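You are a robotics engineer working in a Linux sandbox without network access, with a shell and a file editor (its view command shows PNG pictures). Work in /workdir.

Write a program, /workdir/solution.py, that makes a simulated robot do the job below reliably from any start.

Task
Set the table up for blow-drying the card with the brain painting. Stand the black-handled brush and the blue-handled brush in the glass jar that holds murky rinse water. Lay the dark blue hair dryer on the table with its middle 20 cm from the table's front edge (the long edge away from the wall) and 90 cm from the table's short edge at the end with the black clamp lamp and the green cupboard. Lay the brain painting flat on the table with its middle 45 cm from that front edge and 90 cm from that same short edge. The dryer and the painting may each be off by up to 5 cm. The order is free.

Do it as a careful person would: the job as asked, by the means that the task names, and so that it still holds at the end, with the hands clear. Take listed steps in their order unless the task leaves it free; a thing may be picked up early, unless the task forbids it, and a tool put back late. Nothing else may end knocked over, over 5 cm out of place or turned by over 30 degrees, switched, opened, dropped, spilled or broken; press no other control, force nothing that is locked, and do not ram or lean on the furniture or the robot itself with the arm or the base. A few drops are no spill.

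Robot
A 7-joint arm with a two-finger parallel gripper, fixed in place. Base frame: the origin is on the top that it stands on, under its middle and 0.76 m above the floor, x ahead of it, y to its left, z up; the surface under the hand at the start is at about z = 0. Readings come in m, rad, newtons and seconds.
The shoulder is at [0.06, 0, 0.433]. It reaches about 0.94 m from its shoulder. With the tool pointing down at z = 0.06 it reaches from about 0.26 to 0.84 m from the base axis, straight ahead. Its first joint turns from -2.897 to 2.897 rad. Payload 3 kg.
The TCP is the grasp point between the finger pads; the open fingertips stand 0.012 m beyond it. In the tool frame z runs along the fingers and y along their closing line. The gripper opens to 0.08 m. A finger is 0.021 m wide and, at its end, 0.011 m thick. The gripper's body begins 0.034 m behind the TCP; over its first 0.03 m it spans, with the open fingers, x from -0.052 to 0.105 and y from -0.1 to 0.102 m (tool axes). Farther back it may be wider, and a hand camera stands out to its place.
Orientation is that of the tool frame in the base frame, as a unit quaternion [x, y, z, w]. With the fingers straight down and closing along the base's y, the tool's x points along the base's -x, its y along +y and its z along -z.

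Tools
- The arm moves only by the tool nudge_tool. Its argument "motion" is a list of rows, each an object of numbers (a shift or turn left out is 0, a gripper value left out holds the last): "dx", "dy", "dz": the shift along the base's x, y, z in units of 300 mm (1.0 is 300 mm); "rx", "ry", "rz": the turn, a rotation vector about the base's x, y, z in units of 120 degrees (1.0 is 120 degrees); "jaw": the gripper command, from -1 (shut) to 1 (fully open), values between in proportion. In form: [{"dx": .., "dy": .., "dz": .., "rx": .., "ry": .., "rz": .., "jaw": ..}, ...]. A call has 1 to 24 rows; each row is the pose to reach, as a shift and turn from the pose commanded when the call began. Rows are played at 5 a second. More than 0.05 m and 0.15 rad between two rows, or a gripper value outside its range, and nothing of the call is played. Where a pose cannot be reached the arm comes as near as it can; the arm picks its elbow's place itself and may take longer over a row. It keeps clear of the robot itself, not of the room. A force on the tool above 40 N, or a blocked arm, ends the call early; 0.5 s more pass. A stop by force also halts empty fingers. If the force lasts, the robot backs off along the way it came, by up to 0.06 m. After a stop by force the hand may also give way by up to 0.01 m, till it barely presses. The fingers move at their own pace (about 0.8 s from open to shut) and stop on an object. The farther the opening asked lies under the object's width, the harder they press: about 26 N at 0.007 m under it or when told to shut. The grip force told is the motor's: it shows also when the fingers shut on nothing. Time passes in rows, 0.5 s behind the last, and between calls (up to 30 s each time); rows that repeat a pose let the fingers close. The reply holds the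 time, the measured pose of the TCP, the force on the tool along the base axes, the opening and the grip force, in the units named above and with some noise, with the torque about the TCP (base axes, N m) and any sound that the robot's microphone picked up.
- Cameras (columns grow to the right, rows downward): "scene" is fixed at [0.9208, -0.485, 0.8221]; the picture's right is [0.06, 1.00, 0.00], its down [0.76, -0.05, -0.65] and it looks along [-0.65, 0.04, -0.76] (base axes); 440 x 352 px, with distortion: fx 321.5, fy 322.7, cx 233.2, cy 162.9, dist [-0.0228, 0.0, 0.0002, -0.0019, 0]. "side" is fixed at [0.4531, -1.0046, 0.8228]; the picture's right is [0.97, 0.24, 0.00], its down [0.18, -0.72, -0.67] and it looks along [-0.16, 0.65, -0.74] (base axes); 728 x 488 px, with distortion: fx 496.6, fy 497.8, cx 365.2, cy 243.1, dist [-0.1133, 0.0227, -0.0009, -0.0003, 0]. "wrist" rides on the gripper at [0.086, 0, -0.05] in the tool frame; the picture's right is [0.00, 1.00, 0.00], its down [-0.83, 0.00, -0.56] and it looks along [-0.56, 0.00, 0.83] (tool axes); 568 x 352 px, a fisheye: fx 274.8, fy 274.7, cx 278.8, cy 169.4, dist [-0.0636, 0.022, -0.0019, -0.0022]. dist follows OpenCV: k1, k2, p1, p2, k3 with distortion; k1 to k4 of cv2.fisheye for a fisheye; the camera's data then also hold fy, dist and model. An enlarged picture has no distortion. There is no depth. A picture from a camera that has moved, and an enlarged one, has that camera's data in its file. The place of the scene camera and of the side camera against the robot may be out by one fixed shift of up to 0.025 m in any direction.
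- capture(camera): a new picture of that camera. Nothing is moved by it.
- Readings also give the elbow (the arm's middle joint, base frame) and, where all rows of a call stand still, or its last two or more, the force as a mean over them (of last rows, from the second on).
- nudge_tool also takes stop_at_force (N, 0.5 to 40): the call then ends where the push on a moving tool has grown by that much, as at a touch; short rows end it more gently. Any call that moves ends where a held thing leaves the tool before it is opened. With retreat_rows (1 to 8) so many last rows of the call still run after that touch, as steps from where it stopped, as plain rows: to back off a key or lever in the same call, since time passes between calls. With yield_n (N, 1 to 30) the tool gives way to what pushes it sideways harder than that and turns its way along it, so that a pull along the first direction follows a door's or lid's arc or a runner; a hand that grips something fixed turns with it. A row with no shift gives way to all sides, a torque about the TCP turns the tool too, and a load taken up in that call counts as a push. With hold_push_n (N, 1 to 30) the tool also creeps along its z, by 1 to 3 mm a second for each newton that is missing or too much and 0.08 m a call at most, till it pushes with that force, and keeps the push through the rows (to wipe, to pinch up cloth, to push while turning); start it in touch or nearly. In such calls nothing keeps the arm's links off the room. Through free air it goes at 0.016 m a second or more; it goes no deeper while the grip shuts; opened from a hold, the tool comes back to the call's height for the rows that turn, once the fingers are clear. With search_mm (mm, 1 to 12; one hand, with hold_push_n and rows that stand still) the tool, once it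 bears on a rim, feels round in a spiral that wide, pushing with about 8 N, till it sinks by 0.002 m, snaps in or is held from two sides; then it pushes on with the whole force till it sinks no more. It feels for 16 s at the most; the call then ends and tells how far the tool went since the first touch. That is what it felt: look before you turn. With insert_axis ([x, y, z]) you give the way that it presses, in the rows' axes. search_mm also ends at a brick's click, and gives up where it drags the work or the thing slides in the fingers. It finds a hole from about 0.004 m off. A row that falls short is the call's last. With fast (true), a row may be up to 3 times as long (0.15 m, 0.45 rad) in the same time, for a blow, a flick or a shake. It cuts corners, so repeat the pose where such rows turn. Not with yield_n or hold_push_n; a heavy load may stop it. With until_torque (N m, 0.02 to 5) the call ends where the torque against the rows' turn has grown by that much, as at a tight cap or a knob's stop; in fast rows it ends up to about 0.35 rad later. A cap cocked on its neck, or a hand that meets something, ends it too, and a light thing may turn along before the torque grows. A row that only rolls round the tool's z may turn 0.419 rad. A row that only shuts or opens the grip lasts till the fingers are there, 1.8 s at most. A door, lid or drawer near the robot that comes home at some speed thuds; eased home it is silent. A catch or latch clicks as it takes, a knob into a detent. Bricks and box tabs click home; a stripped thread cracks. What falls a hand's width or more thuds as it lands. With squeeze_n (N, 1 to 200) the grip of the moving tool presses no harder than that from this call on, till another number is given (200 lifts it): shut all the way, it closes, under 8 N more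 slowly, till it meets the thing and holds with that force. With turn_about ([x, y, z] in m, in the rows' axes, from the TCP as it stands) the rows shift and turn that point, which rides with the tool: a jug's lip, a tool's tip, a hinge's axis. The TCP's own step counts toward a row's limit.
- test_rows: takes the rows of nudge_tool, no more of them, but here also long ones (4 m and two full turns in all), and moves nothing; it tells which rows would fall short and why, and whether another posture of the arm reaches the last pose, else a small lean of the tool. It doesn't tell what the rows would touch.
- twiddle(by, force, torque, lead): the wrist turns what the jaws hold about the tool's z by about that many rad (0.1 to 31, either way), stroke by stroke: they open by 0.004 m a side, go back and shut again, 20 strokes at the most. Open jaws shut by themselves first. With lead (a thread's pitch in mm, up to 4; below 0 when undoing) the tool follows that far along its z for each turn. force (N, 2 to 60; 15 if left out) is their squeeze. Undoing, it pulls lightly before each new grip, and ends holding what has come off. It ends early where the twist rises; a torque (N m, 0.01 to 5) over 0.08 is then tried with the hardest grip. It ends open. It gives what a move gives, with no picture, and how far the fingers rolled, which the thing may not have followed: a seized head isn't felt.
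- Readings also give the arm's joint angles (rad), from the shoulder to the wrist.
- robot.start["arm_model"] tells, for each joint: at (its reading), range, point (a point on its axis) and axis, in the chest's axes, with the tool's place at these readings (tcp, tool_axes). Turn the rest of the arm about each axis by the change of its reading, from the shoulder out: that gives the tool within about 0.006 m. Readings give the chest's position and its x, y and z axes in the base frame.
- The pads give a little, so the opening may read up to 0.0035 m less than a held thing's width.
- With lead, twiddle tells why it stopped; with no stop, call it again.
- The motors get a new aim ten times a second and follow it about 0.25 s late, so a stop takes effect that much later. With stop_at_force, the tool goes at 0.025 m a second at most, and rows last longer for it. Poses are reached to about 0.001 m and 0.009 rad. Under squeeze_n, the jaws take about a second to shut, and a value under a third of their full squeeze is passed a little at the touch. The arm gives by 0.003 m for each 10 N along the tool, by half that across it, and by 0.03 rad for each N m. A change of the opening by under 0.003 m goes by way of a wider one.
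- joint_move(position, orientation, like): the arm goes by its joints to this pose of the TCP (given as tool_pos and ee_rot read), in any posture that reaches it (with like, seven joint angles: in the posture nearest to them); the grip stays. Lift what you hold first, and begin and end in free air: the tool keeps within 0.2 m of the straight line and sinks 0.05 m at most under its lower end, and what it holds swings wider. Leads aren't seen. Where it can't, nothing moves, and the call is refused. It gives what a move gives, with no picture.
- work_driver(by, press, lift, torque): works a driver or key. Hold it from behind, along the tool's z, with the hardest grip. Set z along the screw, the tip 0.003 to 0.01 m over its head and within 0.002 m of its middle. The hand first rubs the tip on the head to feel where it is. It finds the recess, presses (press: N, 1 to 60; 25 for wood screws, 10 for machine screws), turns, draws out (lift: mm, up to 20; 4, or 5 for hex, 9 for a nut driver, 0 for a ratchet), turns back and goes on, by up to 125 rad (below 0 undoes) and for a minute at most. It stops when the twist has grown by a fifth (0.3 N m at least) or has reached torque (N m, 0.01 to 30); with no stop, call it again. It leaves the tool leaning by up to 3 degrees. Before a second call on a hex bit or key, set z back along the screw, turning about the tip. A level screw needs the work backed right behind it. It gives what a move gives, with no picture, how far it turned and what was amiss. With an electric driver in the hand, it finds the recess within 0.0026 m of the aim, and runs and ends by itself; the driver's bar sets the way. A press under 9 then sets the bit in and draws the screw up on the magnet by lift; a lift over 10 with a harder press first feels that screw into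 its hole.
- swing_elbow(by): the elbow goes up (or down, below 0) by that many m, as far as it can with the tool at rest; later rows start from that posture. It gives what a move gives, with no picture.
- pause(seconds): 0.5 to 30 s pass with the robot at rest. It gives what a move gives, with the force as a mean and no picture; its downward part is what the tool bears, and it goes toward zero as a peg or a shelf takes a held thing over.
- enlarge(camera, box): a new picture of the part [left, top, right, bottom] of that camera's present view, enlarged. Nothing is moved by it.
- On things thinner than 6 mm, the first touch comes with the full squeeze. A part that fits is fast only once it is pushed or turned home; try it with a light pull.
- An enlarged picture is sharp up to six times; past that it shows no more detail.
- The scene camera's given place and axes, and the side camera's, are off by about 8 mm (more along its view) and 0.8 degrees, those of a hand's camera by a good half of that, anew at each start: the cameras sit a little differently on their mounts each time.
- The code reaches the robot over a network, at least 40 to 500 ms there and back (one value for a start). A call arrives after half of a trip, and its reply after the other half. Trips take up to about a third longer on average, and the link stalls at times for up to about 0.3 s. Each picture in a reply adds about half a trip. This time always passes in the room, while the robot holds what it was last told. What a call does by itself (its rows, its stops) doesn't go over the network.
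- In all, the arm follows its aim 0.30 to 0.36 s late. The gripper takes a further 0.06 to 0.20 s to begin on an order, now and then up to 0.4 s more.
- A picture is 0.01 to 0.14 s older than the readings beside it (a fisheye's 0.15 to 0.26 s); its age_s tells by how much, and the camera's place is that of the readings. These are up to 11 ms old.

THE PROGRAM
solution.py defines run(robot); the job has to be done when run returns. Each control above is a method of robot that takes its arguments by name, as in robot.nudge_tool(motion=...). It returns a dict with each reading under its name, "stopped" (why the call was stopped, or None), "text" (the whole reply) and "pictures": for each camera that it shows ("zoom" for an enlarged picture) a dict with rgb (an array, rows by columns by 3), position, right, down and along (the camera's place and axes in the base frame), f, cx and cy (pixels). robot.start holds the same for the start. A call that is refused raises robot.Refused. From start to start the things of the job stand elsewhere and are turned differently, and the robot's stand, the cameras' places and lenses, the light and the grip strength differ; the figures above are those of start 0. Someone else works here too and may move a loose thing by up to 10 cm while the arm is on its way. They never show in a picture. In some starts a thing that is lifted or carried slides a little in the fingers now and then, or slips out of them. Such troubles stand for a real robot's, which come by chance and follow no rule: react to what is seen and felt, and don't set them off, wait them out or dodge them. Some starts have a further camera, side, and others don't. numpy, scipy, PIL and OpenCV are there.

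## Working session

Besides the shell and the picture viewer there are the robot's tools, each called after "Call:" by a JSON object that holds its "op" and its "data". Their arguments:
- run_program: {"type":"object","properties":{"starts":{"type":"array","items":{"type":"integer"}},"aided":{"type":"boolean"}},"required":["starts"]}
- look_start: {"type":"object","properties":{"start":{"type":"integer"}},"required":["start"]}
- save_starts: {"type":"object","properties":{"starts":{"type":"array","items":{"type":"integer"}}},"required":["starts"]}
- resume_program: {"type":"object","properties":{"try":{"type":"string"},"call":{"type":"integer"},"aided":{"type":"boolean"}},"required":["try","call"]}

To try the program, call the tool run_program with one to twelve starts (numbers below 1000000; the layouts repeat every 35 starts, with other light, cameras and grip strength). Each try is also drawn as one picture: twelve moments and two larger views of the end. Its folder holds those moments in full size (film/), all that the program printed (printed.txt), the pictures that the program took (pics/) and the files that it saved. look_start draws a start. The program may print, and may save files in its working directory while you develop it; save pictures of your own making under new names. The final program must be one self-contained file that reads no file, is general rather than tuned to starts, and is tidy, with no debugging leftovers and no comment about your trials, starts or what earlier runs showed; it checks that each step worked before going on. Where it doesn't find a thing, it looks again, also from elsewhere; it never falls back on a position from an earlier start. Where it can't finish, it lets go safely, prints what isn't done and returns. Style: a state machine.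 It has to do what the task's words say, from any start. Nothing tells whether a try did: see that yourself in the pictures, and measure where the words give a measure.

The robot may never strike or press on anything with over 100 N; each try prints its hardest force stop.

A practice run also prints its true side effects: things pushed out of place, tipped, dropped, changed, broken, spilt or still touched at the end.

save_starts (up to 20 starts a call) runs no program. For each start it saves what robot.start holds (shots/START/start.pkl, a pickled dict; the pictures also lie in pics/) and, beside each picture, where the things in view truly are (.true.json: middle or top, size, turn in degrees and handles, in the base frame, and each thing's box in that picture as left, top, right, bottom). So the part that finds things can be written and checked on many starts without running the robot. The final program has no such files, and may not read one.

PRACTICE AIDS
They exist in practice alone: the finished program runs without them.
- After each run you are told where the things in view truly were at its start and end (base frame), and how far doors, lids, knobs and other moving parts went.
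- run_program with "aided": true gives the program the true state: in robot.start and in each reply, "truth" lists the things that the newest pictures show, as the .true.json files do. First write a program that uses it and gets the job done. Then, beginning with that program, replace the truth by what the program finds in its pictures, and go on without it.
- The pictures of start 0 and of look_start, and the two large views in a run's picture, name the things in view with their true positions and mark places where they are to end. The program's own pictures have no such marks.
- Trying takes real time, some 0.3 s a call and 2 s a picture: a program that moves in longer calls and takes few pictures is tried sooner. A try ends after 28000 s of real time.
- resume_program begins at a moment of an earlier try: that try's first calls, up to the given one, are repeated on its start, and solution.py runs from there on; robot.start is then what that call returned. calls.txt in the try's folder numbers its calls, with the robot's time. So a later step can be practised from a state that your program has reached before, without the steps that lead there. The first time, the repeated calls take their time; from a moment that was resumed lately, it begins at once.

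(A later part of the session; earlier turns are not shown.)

```bash
cd /workdir; cat dev/sight.py
```

```text
"""Sets the table up for blow-drying the brain painting.

A state machine finds the table's edges, surveys the table with the wrist camera, stands the two brushes in the jar,
lays the hair dryer at its place and slides the painting to its place. Each step is checked, and the job ends with a
survey that sees everything done.
"""
import itertools
from dataclasses import dataclass, replace
from enum import Enum, auto
from functools import partial

import cv2
import numpy as np
from scipy.optimize import least_squares
from scipy.spatial.distance import cdist
from scipy.spatial.transform import Rotation

UP = np.array([0.0, 0.0, 1.0])
FLAT = np.array([1.0, 1.0, 0.0])
CIRCLE = np.radians(np.arange(0, 360, 15))
WOOD = np.array([125.0, 95.0, 71.0])
UNSEEN = -1000.0


def heading(angle):
    return np.stack([np.cos(angle), np.sin(angle), np.zeros_like(angle, float)], -1)


def about_z(angle):
    ahead = heading(angle)
    return np.stack([ahead, np.cross(UP, ahead), np.broadcast_to(UP, ahead.shape)], -1)


def unit(vector):
    return vector / np.linalg.norm(vector, axis=-1, keepdims=True)


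def wrap(angle):
    return (angle + np.pi) % (2 * np.pi) - np.pi


def span(half, step):
    return np.arange(-round(half / step), round(half / step) + 1) * step


def plane(centre, yaw, half_length, half_width, step):
    """Points of a level grid: columns run along the yaw, rows across it."""
    return (centre + span(half_length, step)[None, :, None] * heading(yaw)
            + span(half_width, step)[:, None, None] * heading(yaw + np.pi / 2))


class View:
    """A picture, balanced on the colour of the wood, and the camera that took it."""

    def __init__(self, picture, error=np.zeros(6)):
        """The error of the camera's pose is a shift and a turn in its own axes."""
        self.lens = picture
        axes = np.array([picture[key] for key in ("right", "down", "along")], float)
        self.place = picture["position"] + error[:3] @ axes
        self.axes = Rotation.from_rotvec(error[3:]).as_matrix() @ axes
        rgb = picture["rgb"].astype(np.float32)
        red, green, blue = np.moveaxis(rgb, -1, 0)
        wood = (red > 1.1 * green) & (green > 1.1 * blue) & (red > 50)
        gain = WOOD / np.median(rgb[wood], 0) if wood.mean() > 0.1 else 1.0
        self.rgb = (rgb * gain).astype(np.float32)

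    def hide(self, points, limit=1.3):
        """Blank out the convex hull of the points."""
        pixels = self.pixels(points, limit)
        if (pixels != UNSEEN).all():
            cv2.fillConvexPoly(self.rgb, cv2.convexHull(pixels.astype(np.int32)), (np.nan,) * 3)

    def hide_own_hand(self, position, rotation, opening):
        outline = np.array([(x, opening / 2 + y, z) for x in (-0.013, 0.013) for y, z in (
            (-0.003, 0.015), (0.014, 0.015), (-0.003, -0.04), (0.03, -0.014), (0.04, -0.04))])
        palm = np.array([(x, y, z) for x in (-0.02, 0.02) for y in (0.0, 0.05, 0.11) for z in (-0.032, -0.06)])
        for part, side in itertools.product((outline, palm), (1, -1)):
            self.hide(position + (part * [1, side, 1]) @ rotation.T, limit=np.pi)

    def hide_spheres(self, spheres):
        for centre, radius in zip(spheres[:, :3], spheres[:, 3]):
            ray = unit(centre - self.place)
            across = unit(np.cross(ray, self.axes[0]))
            self.hide(centre + radius * heading(CIRCLE) @ [across, np.cross(ray, across), ray])

    def pixels(self, points, limit=1.0):
        x, y, z = np.moveaxis((points - self.place) @ self.axes.T, -1, 0)
        lens, k = self.lens, self.lens.get("dist")
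        radius = np.hypot(x, y) + 1e-9
        angle = np.arctan2(radius, z)
        if lens.get("model") == "fisheye":
            square = angle ** 2
            scale = angle * (1 + square * (k[0] + square * (k[1] + square * (k[2] + square * k[3])))) / radius
            a, b = x * scale, y * scale
        else:
            a, b = x / np.maximum(z, 0.01), y / np.maximum(z, 0.01)
            if k is not None:
                square = np.minimum(a * a + b * b, 2.0)
                scale = 1 + square * (k[0] + square * (k[1] + square * k[4]))
                a, b = (a * scale + 2 * k[2] * a * b + k[3] * (square + 2 * a * a),
                        b * scale + 2 * k[3] * a * b + k[2] * (square + 2 * b * b))
        pixels = np.stack([lens["cx"] + lens["f"] * a, lens["cy"] + lens.get("fy", lens["f"]) * b], -1)
        pixels[angle > limit] = UNSEEN
        return pixels.astype(np.float32)

    def sample(self, image, points):
        """The values of an image, laid over the picture, at a table of points; NaN where they are not in it."""
        return cv2.remap(image, self.pixels(points), None, cv2.INTER_LINEAR, borderValue=(np.nan,) * 3)

    def colours(self, points):
        return self.sample(self.rgb, points)


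def shade(colours):
    """Logarithmic brightness, zero for bare wood."""
    return np.log((colours.mean(-1) + 15) / (WOOD.mean() + 15)).astype(np.float32)


def smooth(image, sigma):
    """Gaussian blur that leaves out, and keeps, the unseen pixels."""
    seen = np.isfinite(image).astype(np.float32)
    blurred = cv2.GaussianBlur(np.nan_to_num(image), (0, 0), sigma) / (cv2.GaussianBlur(seen, (0, 0), sigma) + 1e-6)
    return np.where(seen > 0, blurred, np.nan).astype(np.float32)


def camera_error(views, centre, trusted=()):
    """The error of pose, common to the views, that best makes the table's stains coincide in all and trusted ones."""
    step, half = 0.002, 0.45
    grid = plane(centre, 0.0, half, half, step)
    everyone = [*views, *trusted]
    maps = [shade(view.colours(grid)) for view in everyone]
    inside = [cv2.erode(np.isfinite(image).astype(np.uint8), np.ones((25, 25))) for image in maps]
    maps = [np.nan_to_num(128 + 400 * (smooth(image, 1) - smooth(image, 6)), nan=128).clip(0, 255).astype(np.uint8)
            for image in maps]
    matches = []
    for a, b in itertools.combinations(range(len(everyone)), 2):
        marks = cv2.goodFeaturesToTrack(maps[a], 150, 0.02, 10, mask=inside[a] & inside[b])
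        if a >= len(views) or marks is None:
            continue
        found, tracked, residue = cv2.calcOpticalFlowPyrLK(maps[a], maps[b], marks, None, winSize=(21, 21), maxLevel=3)
        good = (tracked[:, 0] > 0) & (residue[:, 0] < 13) & (np.linalg.norm(found - marks, axis=-1)[:, 0] < 30)
        matches += [((a, b), np.column_stack([pair * step, [0, 0]])) for pair in np.hstack([marks, found])[good]]
    if len(matches) < 60:
        return None
    seen_by, stains = (np.array(column) for column in zip(*matches))
    places, axes = (np.array([getattr(view, name) for view in everyone])[seen_by] for name in ("place", "axes"))
    rays = np.einsum("npij,npj->npi", axes, grid[0, 0] + stains - places)
    suspect = seen_by[..., None] < len(views)

    def gaps(error):
        origin = places + suspect * (error[:3] @ axes)
        turned = np.where(suspect, rays @ Rotation.from_rotvec(error[3:]).as_matrix(), rays)
        ray = np.einsum("npi,npij->npj", turned, axes)
        hit = origin - ray * (origin[..., 2:] / ray[..., 2:])
        return np.append((hit[:, 0] - hit[:, 1])[:, :2], 0.1 * error)

    fit = least_squares(gaps, np.zeros(6))
    for scale in (0.01, 0.003, 0.001):
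        fit = least_squares(gaps, fit.x, loss="cauchy", f_scale=scale)
    return fit.x if np.median(np.abs(fit.fun)) < 0.001 else None


def ramp(value, zero, one):
    return np.clip((value - zero) / (one - zero), 0.0, 1.0)


def average(values, axis=-1, unseen=0.0):
    """Mean of the seen values; `unseen` where there are none."""
    seen = np.isfinite(values).sum(axis)
    return np.where(seen > 0, np.nansum(values, axis) / np.maximum(seen, 1), unseen)


class Chart:
    """Values laid out on a level grid."""

    def __init__(self, area, height, step):
        centre, self.yaw, half_length, half_width = area
        self.step = step
        self.grid = plane(centre * FLAT + height * UP, self.yaw, half_length, half_width, step)
        self.map = np.full(self.grid.shape[:2], np.nan, np.float32)

    def paint(self, views, feature):
        """Fill the chart with a feature of the views' colours; near and steep views count most."""
        total, weights = 0.0, 0.0
        for view in views:
            values = feature(view.colours(self.grid))
            rays = view.place - self.grid
            detail = view.lens["f"] * rays[..., 2] ** 2 / np.linalg.norm(rays, axis=-1) ** 3
            weight = np.isfinite(values) * detail ** 2
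            total, weights = total + weight * np.nan_to_num(values), weights + weight
        self.map[weights > 0] = (total / (weights + 1e-9))[weights > 0]
        return self

    def under(self, poses, x, y, unseen=0.0):
        """The values at the points (x, y) of a thing's own frame, for each of its poses (x, y, yaw)."""
        origin = (poses[:, :2] - self.grid[0, 0, :2]) @ about_z(self.yaw)[:2, :2]
        turn = np.exp(1j * (poses[:, 2:] - self.yaw))
        at = ((origin[:, :1] + 1j * origin[:, 1:] + turn * (x + 1j * y)) / self.step).astype(np.complex64)
        values = cv2.remap(self.map, at.real.copy(), at.imag.copy(), cv2.INTER_LINEAR, borderValue=np.nan)
        return np.where(np.isnan(values), np.float32(unseen), values)

    def ridge(self, poses, x):
        """How far the values on a thing's axis stand out from those a brush's width to either side."""
        left, right = (self.under(poses, x, side) for side in (-0.008, 0.008))
        return self.under(poses, x, 0.0) - 0.7 * np.maximum(left, right) - 0.3 * np.minimum(left, right)


@dataclass
class Sighting:
    place: np.ndarray
    yaw: float
    score: float
    side: int = 1


def best_fit(score, trials, steps):
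    """The best of the trials, refined on ever finer grids, and its score."""
    scores = np.concatenate([score(trials[i:i + 8000]) for i in range(0, len(trials), 8000)])
    best = trials[np.argsort(-scores)[:np.clip(len(trials) // 400, 20, 300)]]
    steps = np.array(list(itertools.product((0, -1, 1), repeat=len(steps)))) * steps
    for scale in (1, 1, 0.5, 0.5, 0.25, 0.25, 0.12):
        trials = best[:, None] + scale * steps
        scores = score(trials.reshape(-1, best.shape[1])).reshape(len(best), -1)
        best = trials[np.arange(len(best)), scores.argmax(1)]
    return best[scores.max(1).argmax()], scores.max()


def best_pose(score, seeds, yaws, shift, turn, least):
    """The pose on the table that scores best, if it scores at least so much."""
    if not len(seeds):
        return None
    poses = np.column_stack([np.repeat(seeds, len(yaws), 0), np.tile(yaws, len(seeds))])
    (x, y, yaw), best = best_fit(score, poses, (shift, shift, turn))
    return Sighting(np.array([x, y, 0.0]), wrap(yaw), best) if best >= least else None


@dataclass(frozen=True)
class Brush:
    """A brush's ends are measured towards its bristles, from a point of its handle just behind the ferrule."""
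    name: str
    butt: float
    tip: float
    blue: bool

    @property
    def length(self):
        return self.tip - self.butt

    def resembles(self, tint):
        return ramp(tint, 0.1, 0.5) if self.blue else ramp(tint, 0.5, 0.15)


BRUSHES = (Brush("blue-handled brush", -0.099, 0.069, True), Brush("black-handled brush", -0.129, 0.063, False))
FERRULE = (0.015, 0.049)
BARREL_X = np.array([-0.113, -0.08, -0.05, -0.03, -0.01, 0.01, 0.03, 0.08, 0.105, 0.12])
BARREL_RADIUS = np.array([0.019, 0.0225, 0.026, 0.03, 0.036, 0.0405, 0.043, 0.045, 0.043, 0.03])
BARREL_HEIGHT = 0.0445
DRYER_HANDLE = np.array([[0.047, -0.03, -0.004], [0.068, -0.145, -0.03]])
JAR_RADIUS, JAR_MOUTH, JAR_HEIGHT, WATER_HEIGHT = 0.04, 0.035, 0.105, 0.057
CARD_SIDE = 0.10


def lacquer(colours):
    """Black or navy lacquer, with its lettering and highlights rubbed out; shadows on the wood stay brown."""
    plain = cv2.morphologyEx(np.nan_to_num(colours, nan=255.0), cv2.MORPH_OPEN, np.ones((5, 5)))
    red, blue = plain[..., 0], plain[..., 2]
    return ramp(red + 2.2 * np.maximum(red - blue, 0), 115, 65) + 0 * colours[..., 0]


def navy(colours):
    red, green, blue = np.moveaxis(colours, -1, 0)
    return ramp(blue - np.maximum(red, green), 3, 14)


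def grey(colours):
    red, green, blue = np.moveaxis(colours, -1, 0)
    return ramp(np.abs(red - blue - 0.08 * colours.mean(-1)) + np.abs(2 * green - red - blue), 35, 12)


def metal(colours):
    red, _, blue = np.moveaxis(colours, -1, 0)
    return ramp(blue, 72, 115) * ramp(np.abs(red - blue - 12), 40, 25)


def murk(colours):
    red, green, blue = np.moveaxis(colours + 1, -1, 0)
    return ramp(red / green, 1.29, 1.22) * ramp(green / blue, 1.0, 1.06)


def thin_line(colours, depth=0.3):
    level = shade(colours)
    closed = cv2.morphologyEx(np.nan_to_num(level), cv2.MORPH_CLOSE, np.ones((5, 5)))
    return ramp(closed - level, 0.03, depth)


def find_brush(views, area, brush):
    """A dark, lettered handle of the brush's colour, a bright ferrule and darker bristles in one straight line.

    The score is a weighted product of cues, so that glare or a stain that spoils one of them does not hide the brush.
    """
    dark, tinted, bright, level = (Chart(area, 0.004, 0.00125).paint(views, feature)
                                   for feature in (lacquer, navy if brush.blue else grey, metal, shade))
    shaft = np.linspace(brush.butt + 0.008, FERRULE[0] - 0.003, 16)
    lettered = (shaft > -0.06) & (shaft < -0.015)
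    ferrule = np.linspace(FERRULE[0] + 0.002, FERRULE[1] - 0.002, 6)
    bristles = np.linspace(FERRULE[1] + 0.004, brush.tip - 0.006, 2)
    offsets = np.array([0.004, 0.007])

    def match(poses):
        joints = [level.under(poses, end + inward * offsets, 0.0) - level.under(poses, end - inward * offsets, 0.0)
                  for end, inward in zip(FERRULE, (1, -1))]
        cues = ((0.55, dark.under(poses, shaft[~lettered], 0.0)),
                (0.5, tinted.under(poses, shaft[~lettered], 0.0)),
                (0.45, tinted.ridge(poses, shaft[~lettered])),
                (0.25, 1 - np.abs(dark.under(poses, shaft, 0.003) - dark.under(poses, shaft, -0.003))),
                (0.12, bright.ridge(poses, shaft[lettered]).clip(0)),
                (0.3, bright.ridge(poses, ferrule)),
                (0.3, 1 - dark.under(poses, ferrule, 0.0)),
                (0.28, np.min(joints, 0) / 0.8),
                (0.25, ramp(-level.ridge(poses, bristles), -0.1, 0.5)))
        return np.prod([(0.13 + 0.87 * cue.mean(1).clip(0, 1)) ** weight for weight, cue in cues], 0)

    handles = dark.map * tinted.map
    lines = (handles - smooth(handles, 5) > 0.15) & (handles > 0.4)
    seeds = dark.grid[::3, ::3, :2][lines[::3, ::3]]
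    return best_pose(match, seeds, np.radians(np.arange(0, 360, 4)), 0.002, 0.03, least=0.38)


def find_cord(views, area):
    """Points along the long, thin, black things on the table."""
    dark = Chart(area, 0.005, 0.002).paint(views, lambda colours: ramp(colours.max(-1), 75, 45))
    disc = cv2.getStructuringElement(cv2.MORPH_ELLIPSE, (9, 9))
    thin = cv2.morphologyEx(np.nan_to_num(dark.map), cv2.MORPH_TOPHAT, disc)
    ends = np.round(9 * heading(CIRCLE[:12])[:, :2]).astype(int)
    strokes = [cv2.line(np.zeros((19, 19), np.uint8), (9 + end).tolist(), (9 - end).tolist(), 1) for end in ends]
    lines = np.max([cv2.morphologyEx(thin, cv2.MORPH_OPEN, stroke) for stroke in strokes], 0) > 0.45
    _, labels, boxes, _ = cv2.connectedComponentsWithStats(cv2.dilate(lines.astype(np.uint8), np.ones((3, 3))))
    lines &= np.hypot(boxes[:, 2], boxes[:, 3])[labels] * dark.step > 0.075
    return dark.grid[::2, ::2][lines[::2, ::2]]


def on_and_beside(view, image, rows):
    """An image's values at straight rows of points in space, and a brush's width to their sides."""
    across = 0.007 * unit(np.cross(rows[:, -1] - rows[:, 0], rows[:, 0] - view.place))[:, None]
    left, middle, right = (view.sample(image, rows + side * across) for side in (-1, 0, 1))
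    return middle, 0.7 * np.fmax(left, right) + 0.3 * np.fmin(left, right)


def find_held(view, grip, axes, brush, ahead):
    """How far a held brush has swung from the first axis towards the second, and how far its tip is from the grip.

    Where the handle is in front of something dark, only its hue, the ferrule and the bristles tell.
    """
    dark, blue, bright = lacquer(view.rgb), navy(view.rgb), metal(view.rgb)
    x = np.arange(brush.butt - 0.026, brush.tip - 0.003, 0.004)
    handle, ferrule, bristles = (np.digitize(x, (brush.butt, *FERRULE)) == part for part in (1, 2, 3))

    def match(trials):
        swing, offset, slide = trials.T
        along = (x - brush.tip + ahead + slide[:, None])[..., None] * (heading(swing)[:, None, :2] @ axes)
        rows = grip + offset[:, None, None] * axes[1] + along
        on, beside = on_and_beside(view, dark, rows)
        hue, shine = (np.subtract(*on_and_beside(view, image, rows)).clip(0) for image in (blue, bright))
        line = on - beside
        evidence = np.select([handle, ferrule, bristles],
                             [np.fmax(line, hue * brush.blue) + on - 1, shine - line.clip(0), line.clip(0)],
                             default=-line.clip(0))
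        oddness = 0.1 * np.abs(swing) + 0.1 * (offset / 0.006) ** 2 + np.abs(slide)
        return np.nansum(evidence, 1) / handle.sum() - oddness

    trials = itertools.product(span(1.2, 0.03), span(0.006, 0.003), np.arange(0.02, brush.length, 0.008) - ahead)
    (swing, _, slide), score = best_fit(match, np.array(list(trials)), (0.015, 0.0015, 0.004))
    return (swing, ahead + slide) if score > 0.2 else None


def find_standing(views, jar, brush):
    """The ends of a handle of the brush's colour that all views show rising out of the jar."""
    maps = [(view, lacquer(view.rgb), cv2.dilate(np.nan_to_num(navy(view.rgb)), np.ones((3, 3)))) for view in views]

    def axis(trials):
        foot = jar + np.column_stack([trials[:, :2], np.full(len(trials), 0.008)])
        return foot, unit(jar + np.column_stack([trials[:, 2:], np.full(len(trials), JAR_HEIGHT)]) - foot)

    def match(trials):
        foot, direction = axis(trials)
        handles = foot[:, None] + np.linspace(0.08, brush.length - 0.01, 12)[:, None] * direction[:, None]
        on, beside = np.stack([average(np.array(on_and_beside(view, dark, handles))) for view, dark, _ in maps], 1)
        tint = np.median([average(view.sample(blue, handles)) for view, _, blue in maps], 0)
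        inside = np.linalg.norm(trials.reshape(-1, 2, 2), axis=-1).max(1) < JAR_MOUTH
        return inside * on.min(0) ** 2 * (on - beside).mean(0) * brush.resembles(tint)

    feet, mouths = (plane(0.0, 0.0, JAR_MOUTH, JAR_MOUTH, step)[..., :2].reshape(-1, 2) for step in (0.011, 0.003))
    trials = np.hstack([np.repeat(feet, len(mouths), 0), np.tile(mouths, (len(feet), 1))])
    best, score = best_fit(match, trials, (0.006, 0.006, 0.002, 0.002))
    (foot,), (direction,) = axis(best[None])
    return np.array([foot, foot + brush.length * direction]) if score > 0.2 else None


def find_dryer(views, area):
    """The middle of the dryer's barrel, its yaw from nozzle to rear, and the side that its handle is on."""
    def plastic(colours):
        red, _, blue = np.moveaxis(smooth(colours, 0.6), -1, 0)
        return ramp(red, 100, 60) * ramp(blue - 0.75 * red, -2, 2)

    dark = Chart(area, BARREL_HEIGHT, 0.002).paint(views, plastic)
    x = np.linspace(-0.11, 0.10, 15)
    radius = np.interp(x, BARREL_X, BARREL_RADIUS)
    grip = DRYER_HANDLE[0] + np.linspace(0.3, 0.95, 6)[:, None] * (DRYER_HANDLE[1] - DRYER_HANDLE[0])

    def outline(margin, side):
        ends = np.array([-0.012, 0.0, 0.012])
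        return (np.concatenate([x, x, grip[:, 0] - 0.015 - margin, grip[:, 0] + 0.015 + margin,
                                [BARREL_X[0] - margin] * 3, [BARREL_X[-1] + margin] * 3]),
                np.concatenate([radius + margin, -radius - margin, side * grip[:, 1], side * grip[:, 1], ends, ends]))

    def match(poses, side):
        inside = sum(dark.under(poses, *outline(-margin, side), unseen=0.3) for margin in (0.003, 0.011))
        outside = sum(dark.under(poses, *outline(margin, side), unseen=0.3) for margin in (0.003, 0.011))
        return (inside - outside).mean(1) / 2

    seeds = dark.grid[::3, ::3, :2][smooth(dark.map, 8)[::3, ::3] > 0.85]
    yaws = np.radians(np.arange(0, 360, 8))
    found = {side: best_pose(partial(match, side=side), seeds, yaws, 0.004, 0.06, least=0.45) for side in (1, -1)}
    return max((replace(sighting, side=side) for side, sighting in found.items() if sighting),
               key=lambda sighting: sighting.score, default=None)


def find_jar(views, area, doubt=0.0):
    """A thin dark rim above opaque olive water, which may glare; with some doubt if it is off the area's middle."""
    def murk_or_glare(colours):
        return np.maximum(murk(colours), ramp(colours.min(-1), 190, 220))

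    rim = Chart(area, JAR_HEIGHT, 0.0015).paint(views, thin_line)
    surface = Chart(area, WATER_HEIGHT, 0.003).paint(views, murk_or_glare)
    bottom = Chart(area, 0.015, 0.003).paint(views, murk)
    ring = np.exp(2j * np.pi * np.arange(36) / 36)

    def circle(chart, poses, radius):
        values = chart.under(poses, radius * ring.real, radius * ring.imag, np.nan)
        return np.nansum(values, 1) / np.maximum(np.isfinite(values).sum(1), 0.7 * len(ring))

    def match(poses):
        within, on, beyond = (circle(rim, poses, JAR_MOUTH + offset) for offset in (-0.005, 0.0, 0.005))
        top, base = (circle(chart, poses, 0.012) + circle(chart, poses, 0.024) for chart in (surface, bottom))
        trust = 1 - doubt * ramp(np.linalg.norm(poses[:, :2] - area[0][:2], axis=1), 0.01, 0.02)
        return trust * (on - (within + beyond) / 2).clip(0) * ramp(top, 0.0, 1.2) * ramp(base, -0.2, 1.0)

    return best_pose(match, surface.grid[..., :2][smooth(surface.map, 5) > 0.4], np.zeros(1), 0.0015, 0.0, least=0.3)


def find_card(views, area):
    """The light square with a line drawing in its middle; its beige counts for less, as overexposure bleaches it."""
    def blank(colours):
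        red, green, blue = np.moveaxis(cv2.dilate(np.nan_to_num(colours), np.ones((3, 3))) + 1, -1, 0)
        return ramp(green, 125, 155) * ramp(red / blue, 1.03, 1.18) + 0 * colours[..., 0]

    def ink(colours):
        return thin_line(colours[..., 2:], depth=0.15) * blank(colours)

    paper, drawing = (Chart(area, 0.001, 0.002).paint(views, feature) for feature in (blank, ink))
    drawing.map = ramp(smooth(drawing.map, 8), 0.05, 0.2)
    along = np.linspace(-1, 1, 8, endpoint=False)
    square = np.concatenate([(along + 1j) * 1j ** k for k in range(4)])

    def border(poses, half, unseen=0.0):
        return paper.under(poses, half * square.real, half * square.imag, unseen).mean(1)

    def match(poses):
        inside = np.mean([border(poses, half) for half in (0.015, 0.03, 0.042, CARD_SIDE / 2 - 0.002)], 0)
        outside = np.mean([border(poses, CARD_SIDE / 2 + margin, 0.5) for margin in (0.004, 0.01)], 0)
        return (inside - outside) * drawing.under(poses, 0.0, 0.0)[:, 0]

    seeds = paper.grid[::2, ::2, :2][(smooth(paper.map, 10) * drawing.map)[::2, ::2] > 0.25]
    return best_pose(match, seeds, np.radians(np.arange(0, 90, 6)), 0.003, 0.05, least=0.4)


def table_direction(views):
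    """The direction from the robot's foot to the dryer, the one large navy thing; roughly along the table."""
    grid = plane(BARREL_HEIGHT * UP, 0.0, 1.15, 1.15, 0.006)
    votes = 0.0
    for view in views:
        red, green, blue = np.moveaxis(view.colours(grid), -1, 0)
        dark_blue = (blue > 1.4 * np.maximum(red, green) + 2) & (blue < 80)
        votes += cv2.GaussianBlur(dark_blue.astype(np.float32), (0, 0), 6)
    votes[np.linalg.norm(grid * FLAT, axis=-1) < 0.33] = 0
    x, y, _ = grid.reshape(-1, 3)[votes.argmax()]
    return np.arctan2(y, x) if votes.max() > 0.1 else None


def find_edge(views, area, turns):
    """The table's edge that runs along the area, with the table to its left.

    On the table all views show the same texture at the same place; beyond the edge, where the floor lies deeper,
    they differ.
    """
    centre, yaw, half_length, half_width = area
    alike, border = (Chart((centre, yaw, half_length + 0.1, half_width + 0.15), 0.0, 0.002) for _ in range(2))
    tones = [np.log(smooth(view.colours(alike.grid), 1.0) + 15) for view in views]
    grain = np.array([np.tanh((tone - smooth(tone, 4)).mean(-1) / 0.03) for tone in tones])
    count, power = np.isfinite(grain).sum(0), np.nansum(grain ** 2, 0)
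    shared, total = (cv2.GaussianBlur(image.astype(np.float32), (0, 0), 2)
                     for image in (np.nansum(grain, 0) ** 2 - power, (count - 1) * power))
    steps = np.array([ramp(np.linalg.norm(np.gradient(tone, axis=0), axis=-1), 0.0, 0.04) for tone in tones])
    alike.map[count >= 2] = (shared / (total + 1e-3))[count >= 2]
    border.map[count >= 2] = np.exp(average(np.log(steps + 0.05), 0))[count >= 2]
    along = span(half_length, 0.01)
    x, depth = (axis.ravel() for axis in np.meshgrid(along, np.arange(0.008, 0.06, 0.01)))

    def match(poses):
        sides = np.nan_to_num(alike.under(poses, x, depth, np.nan) - alike.under(poses, x, -depth, np.nan)).mean(1)
        return sides * border.under(poses, along, 0.0).mean(1)

    seeds = (centre + span(half_width, 0.002)[:, None] * heading(yaw + np.pi / 2))[:, :2]
    return best_pose(match, seeds, yaw + turns, 0.001, 0.003 * (len(turns) > 1), least=0.2)
```

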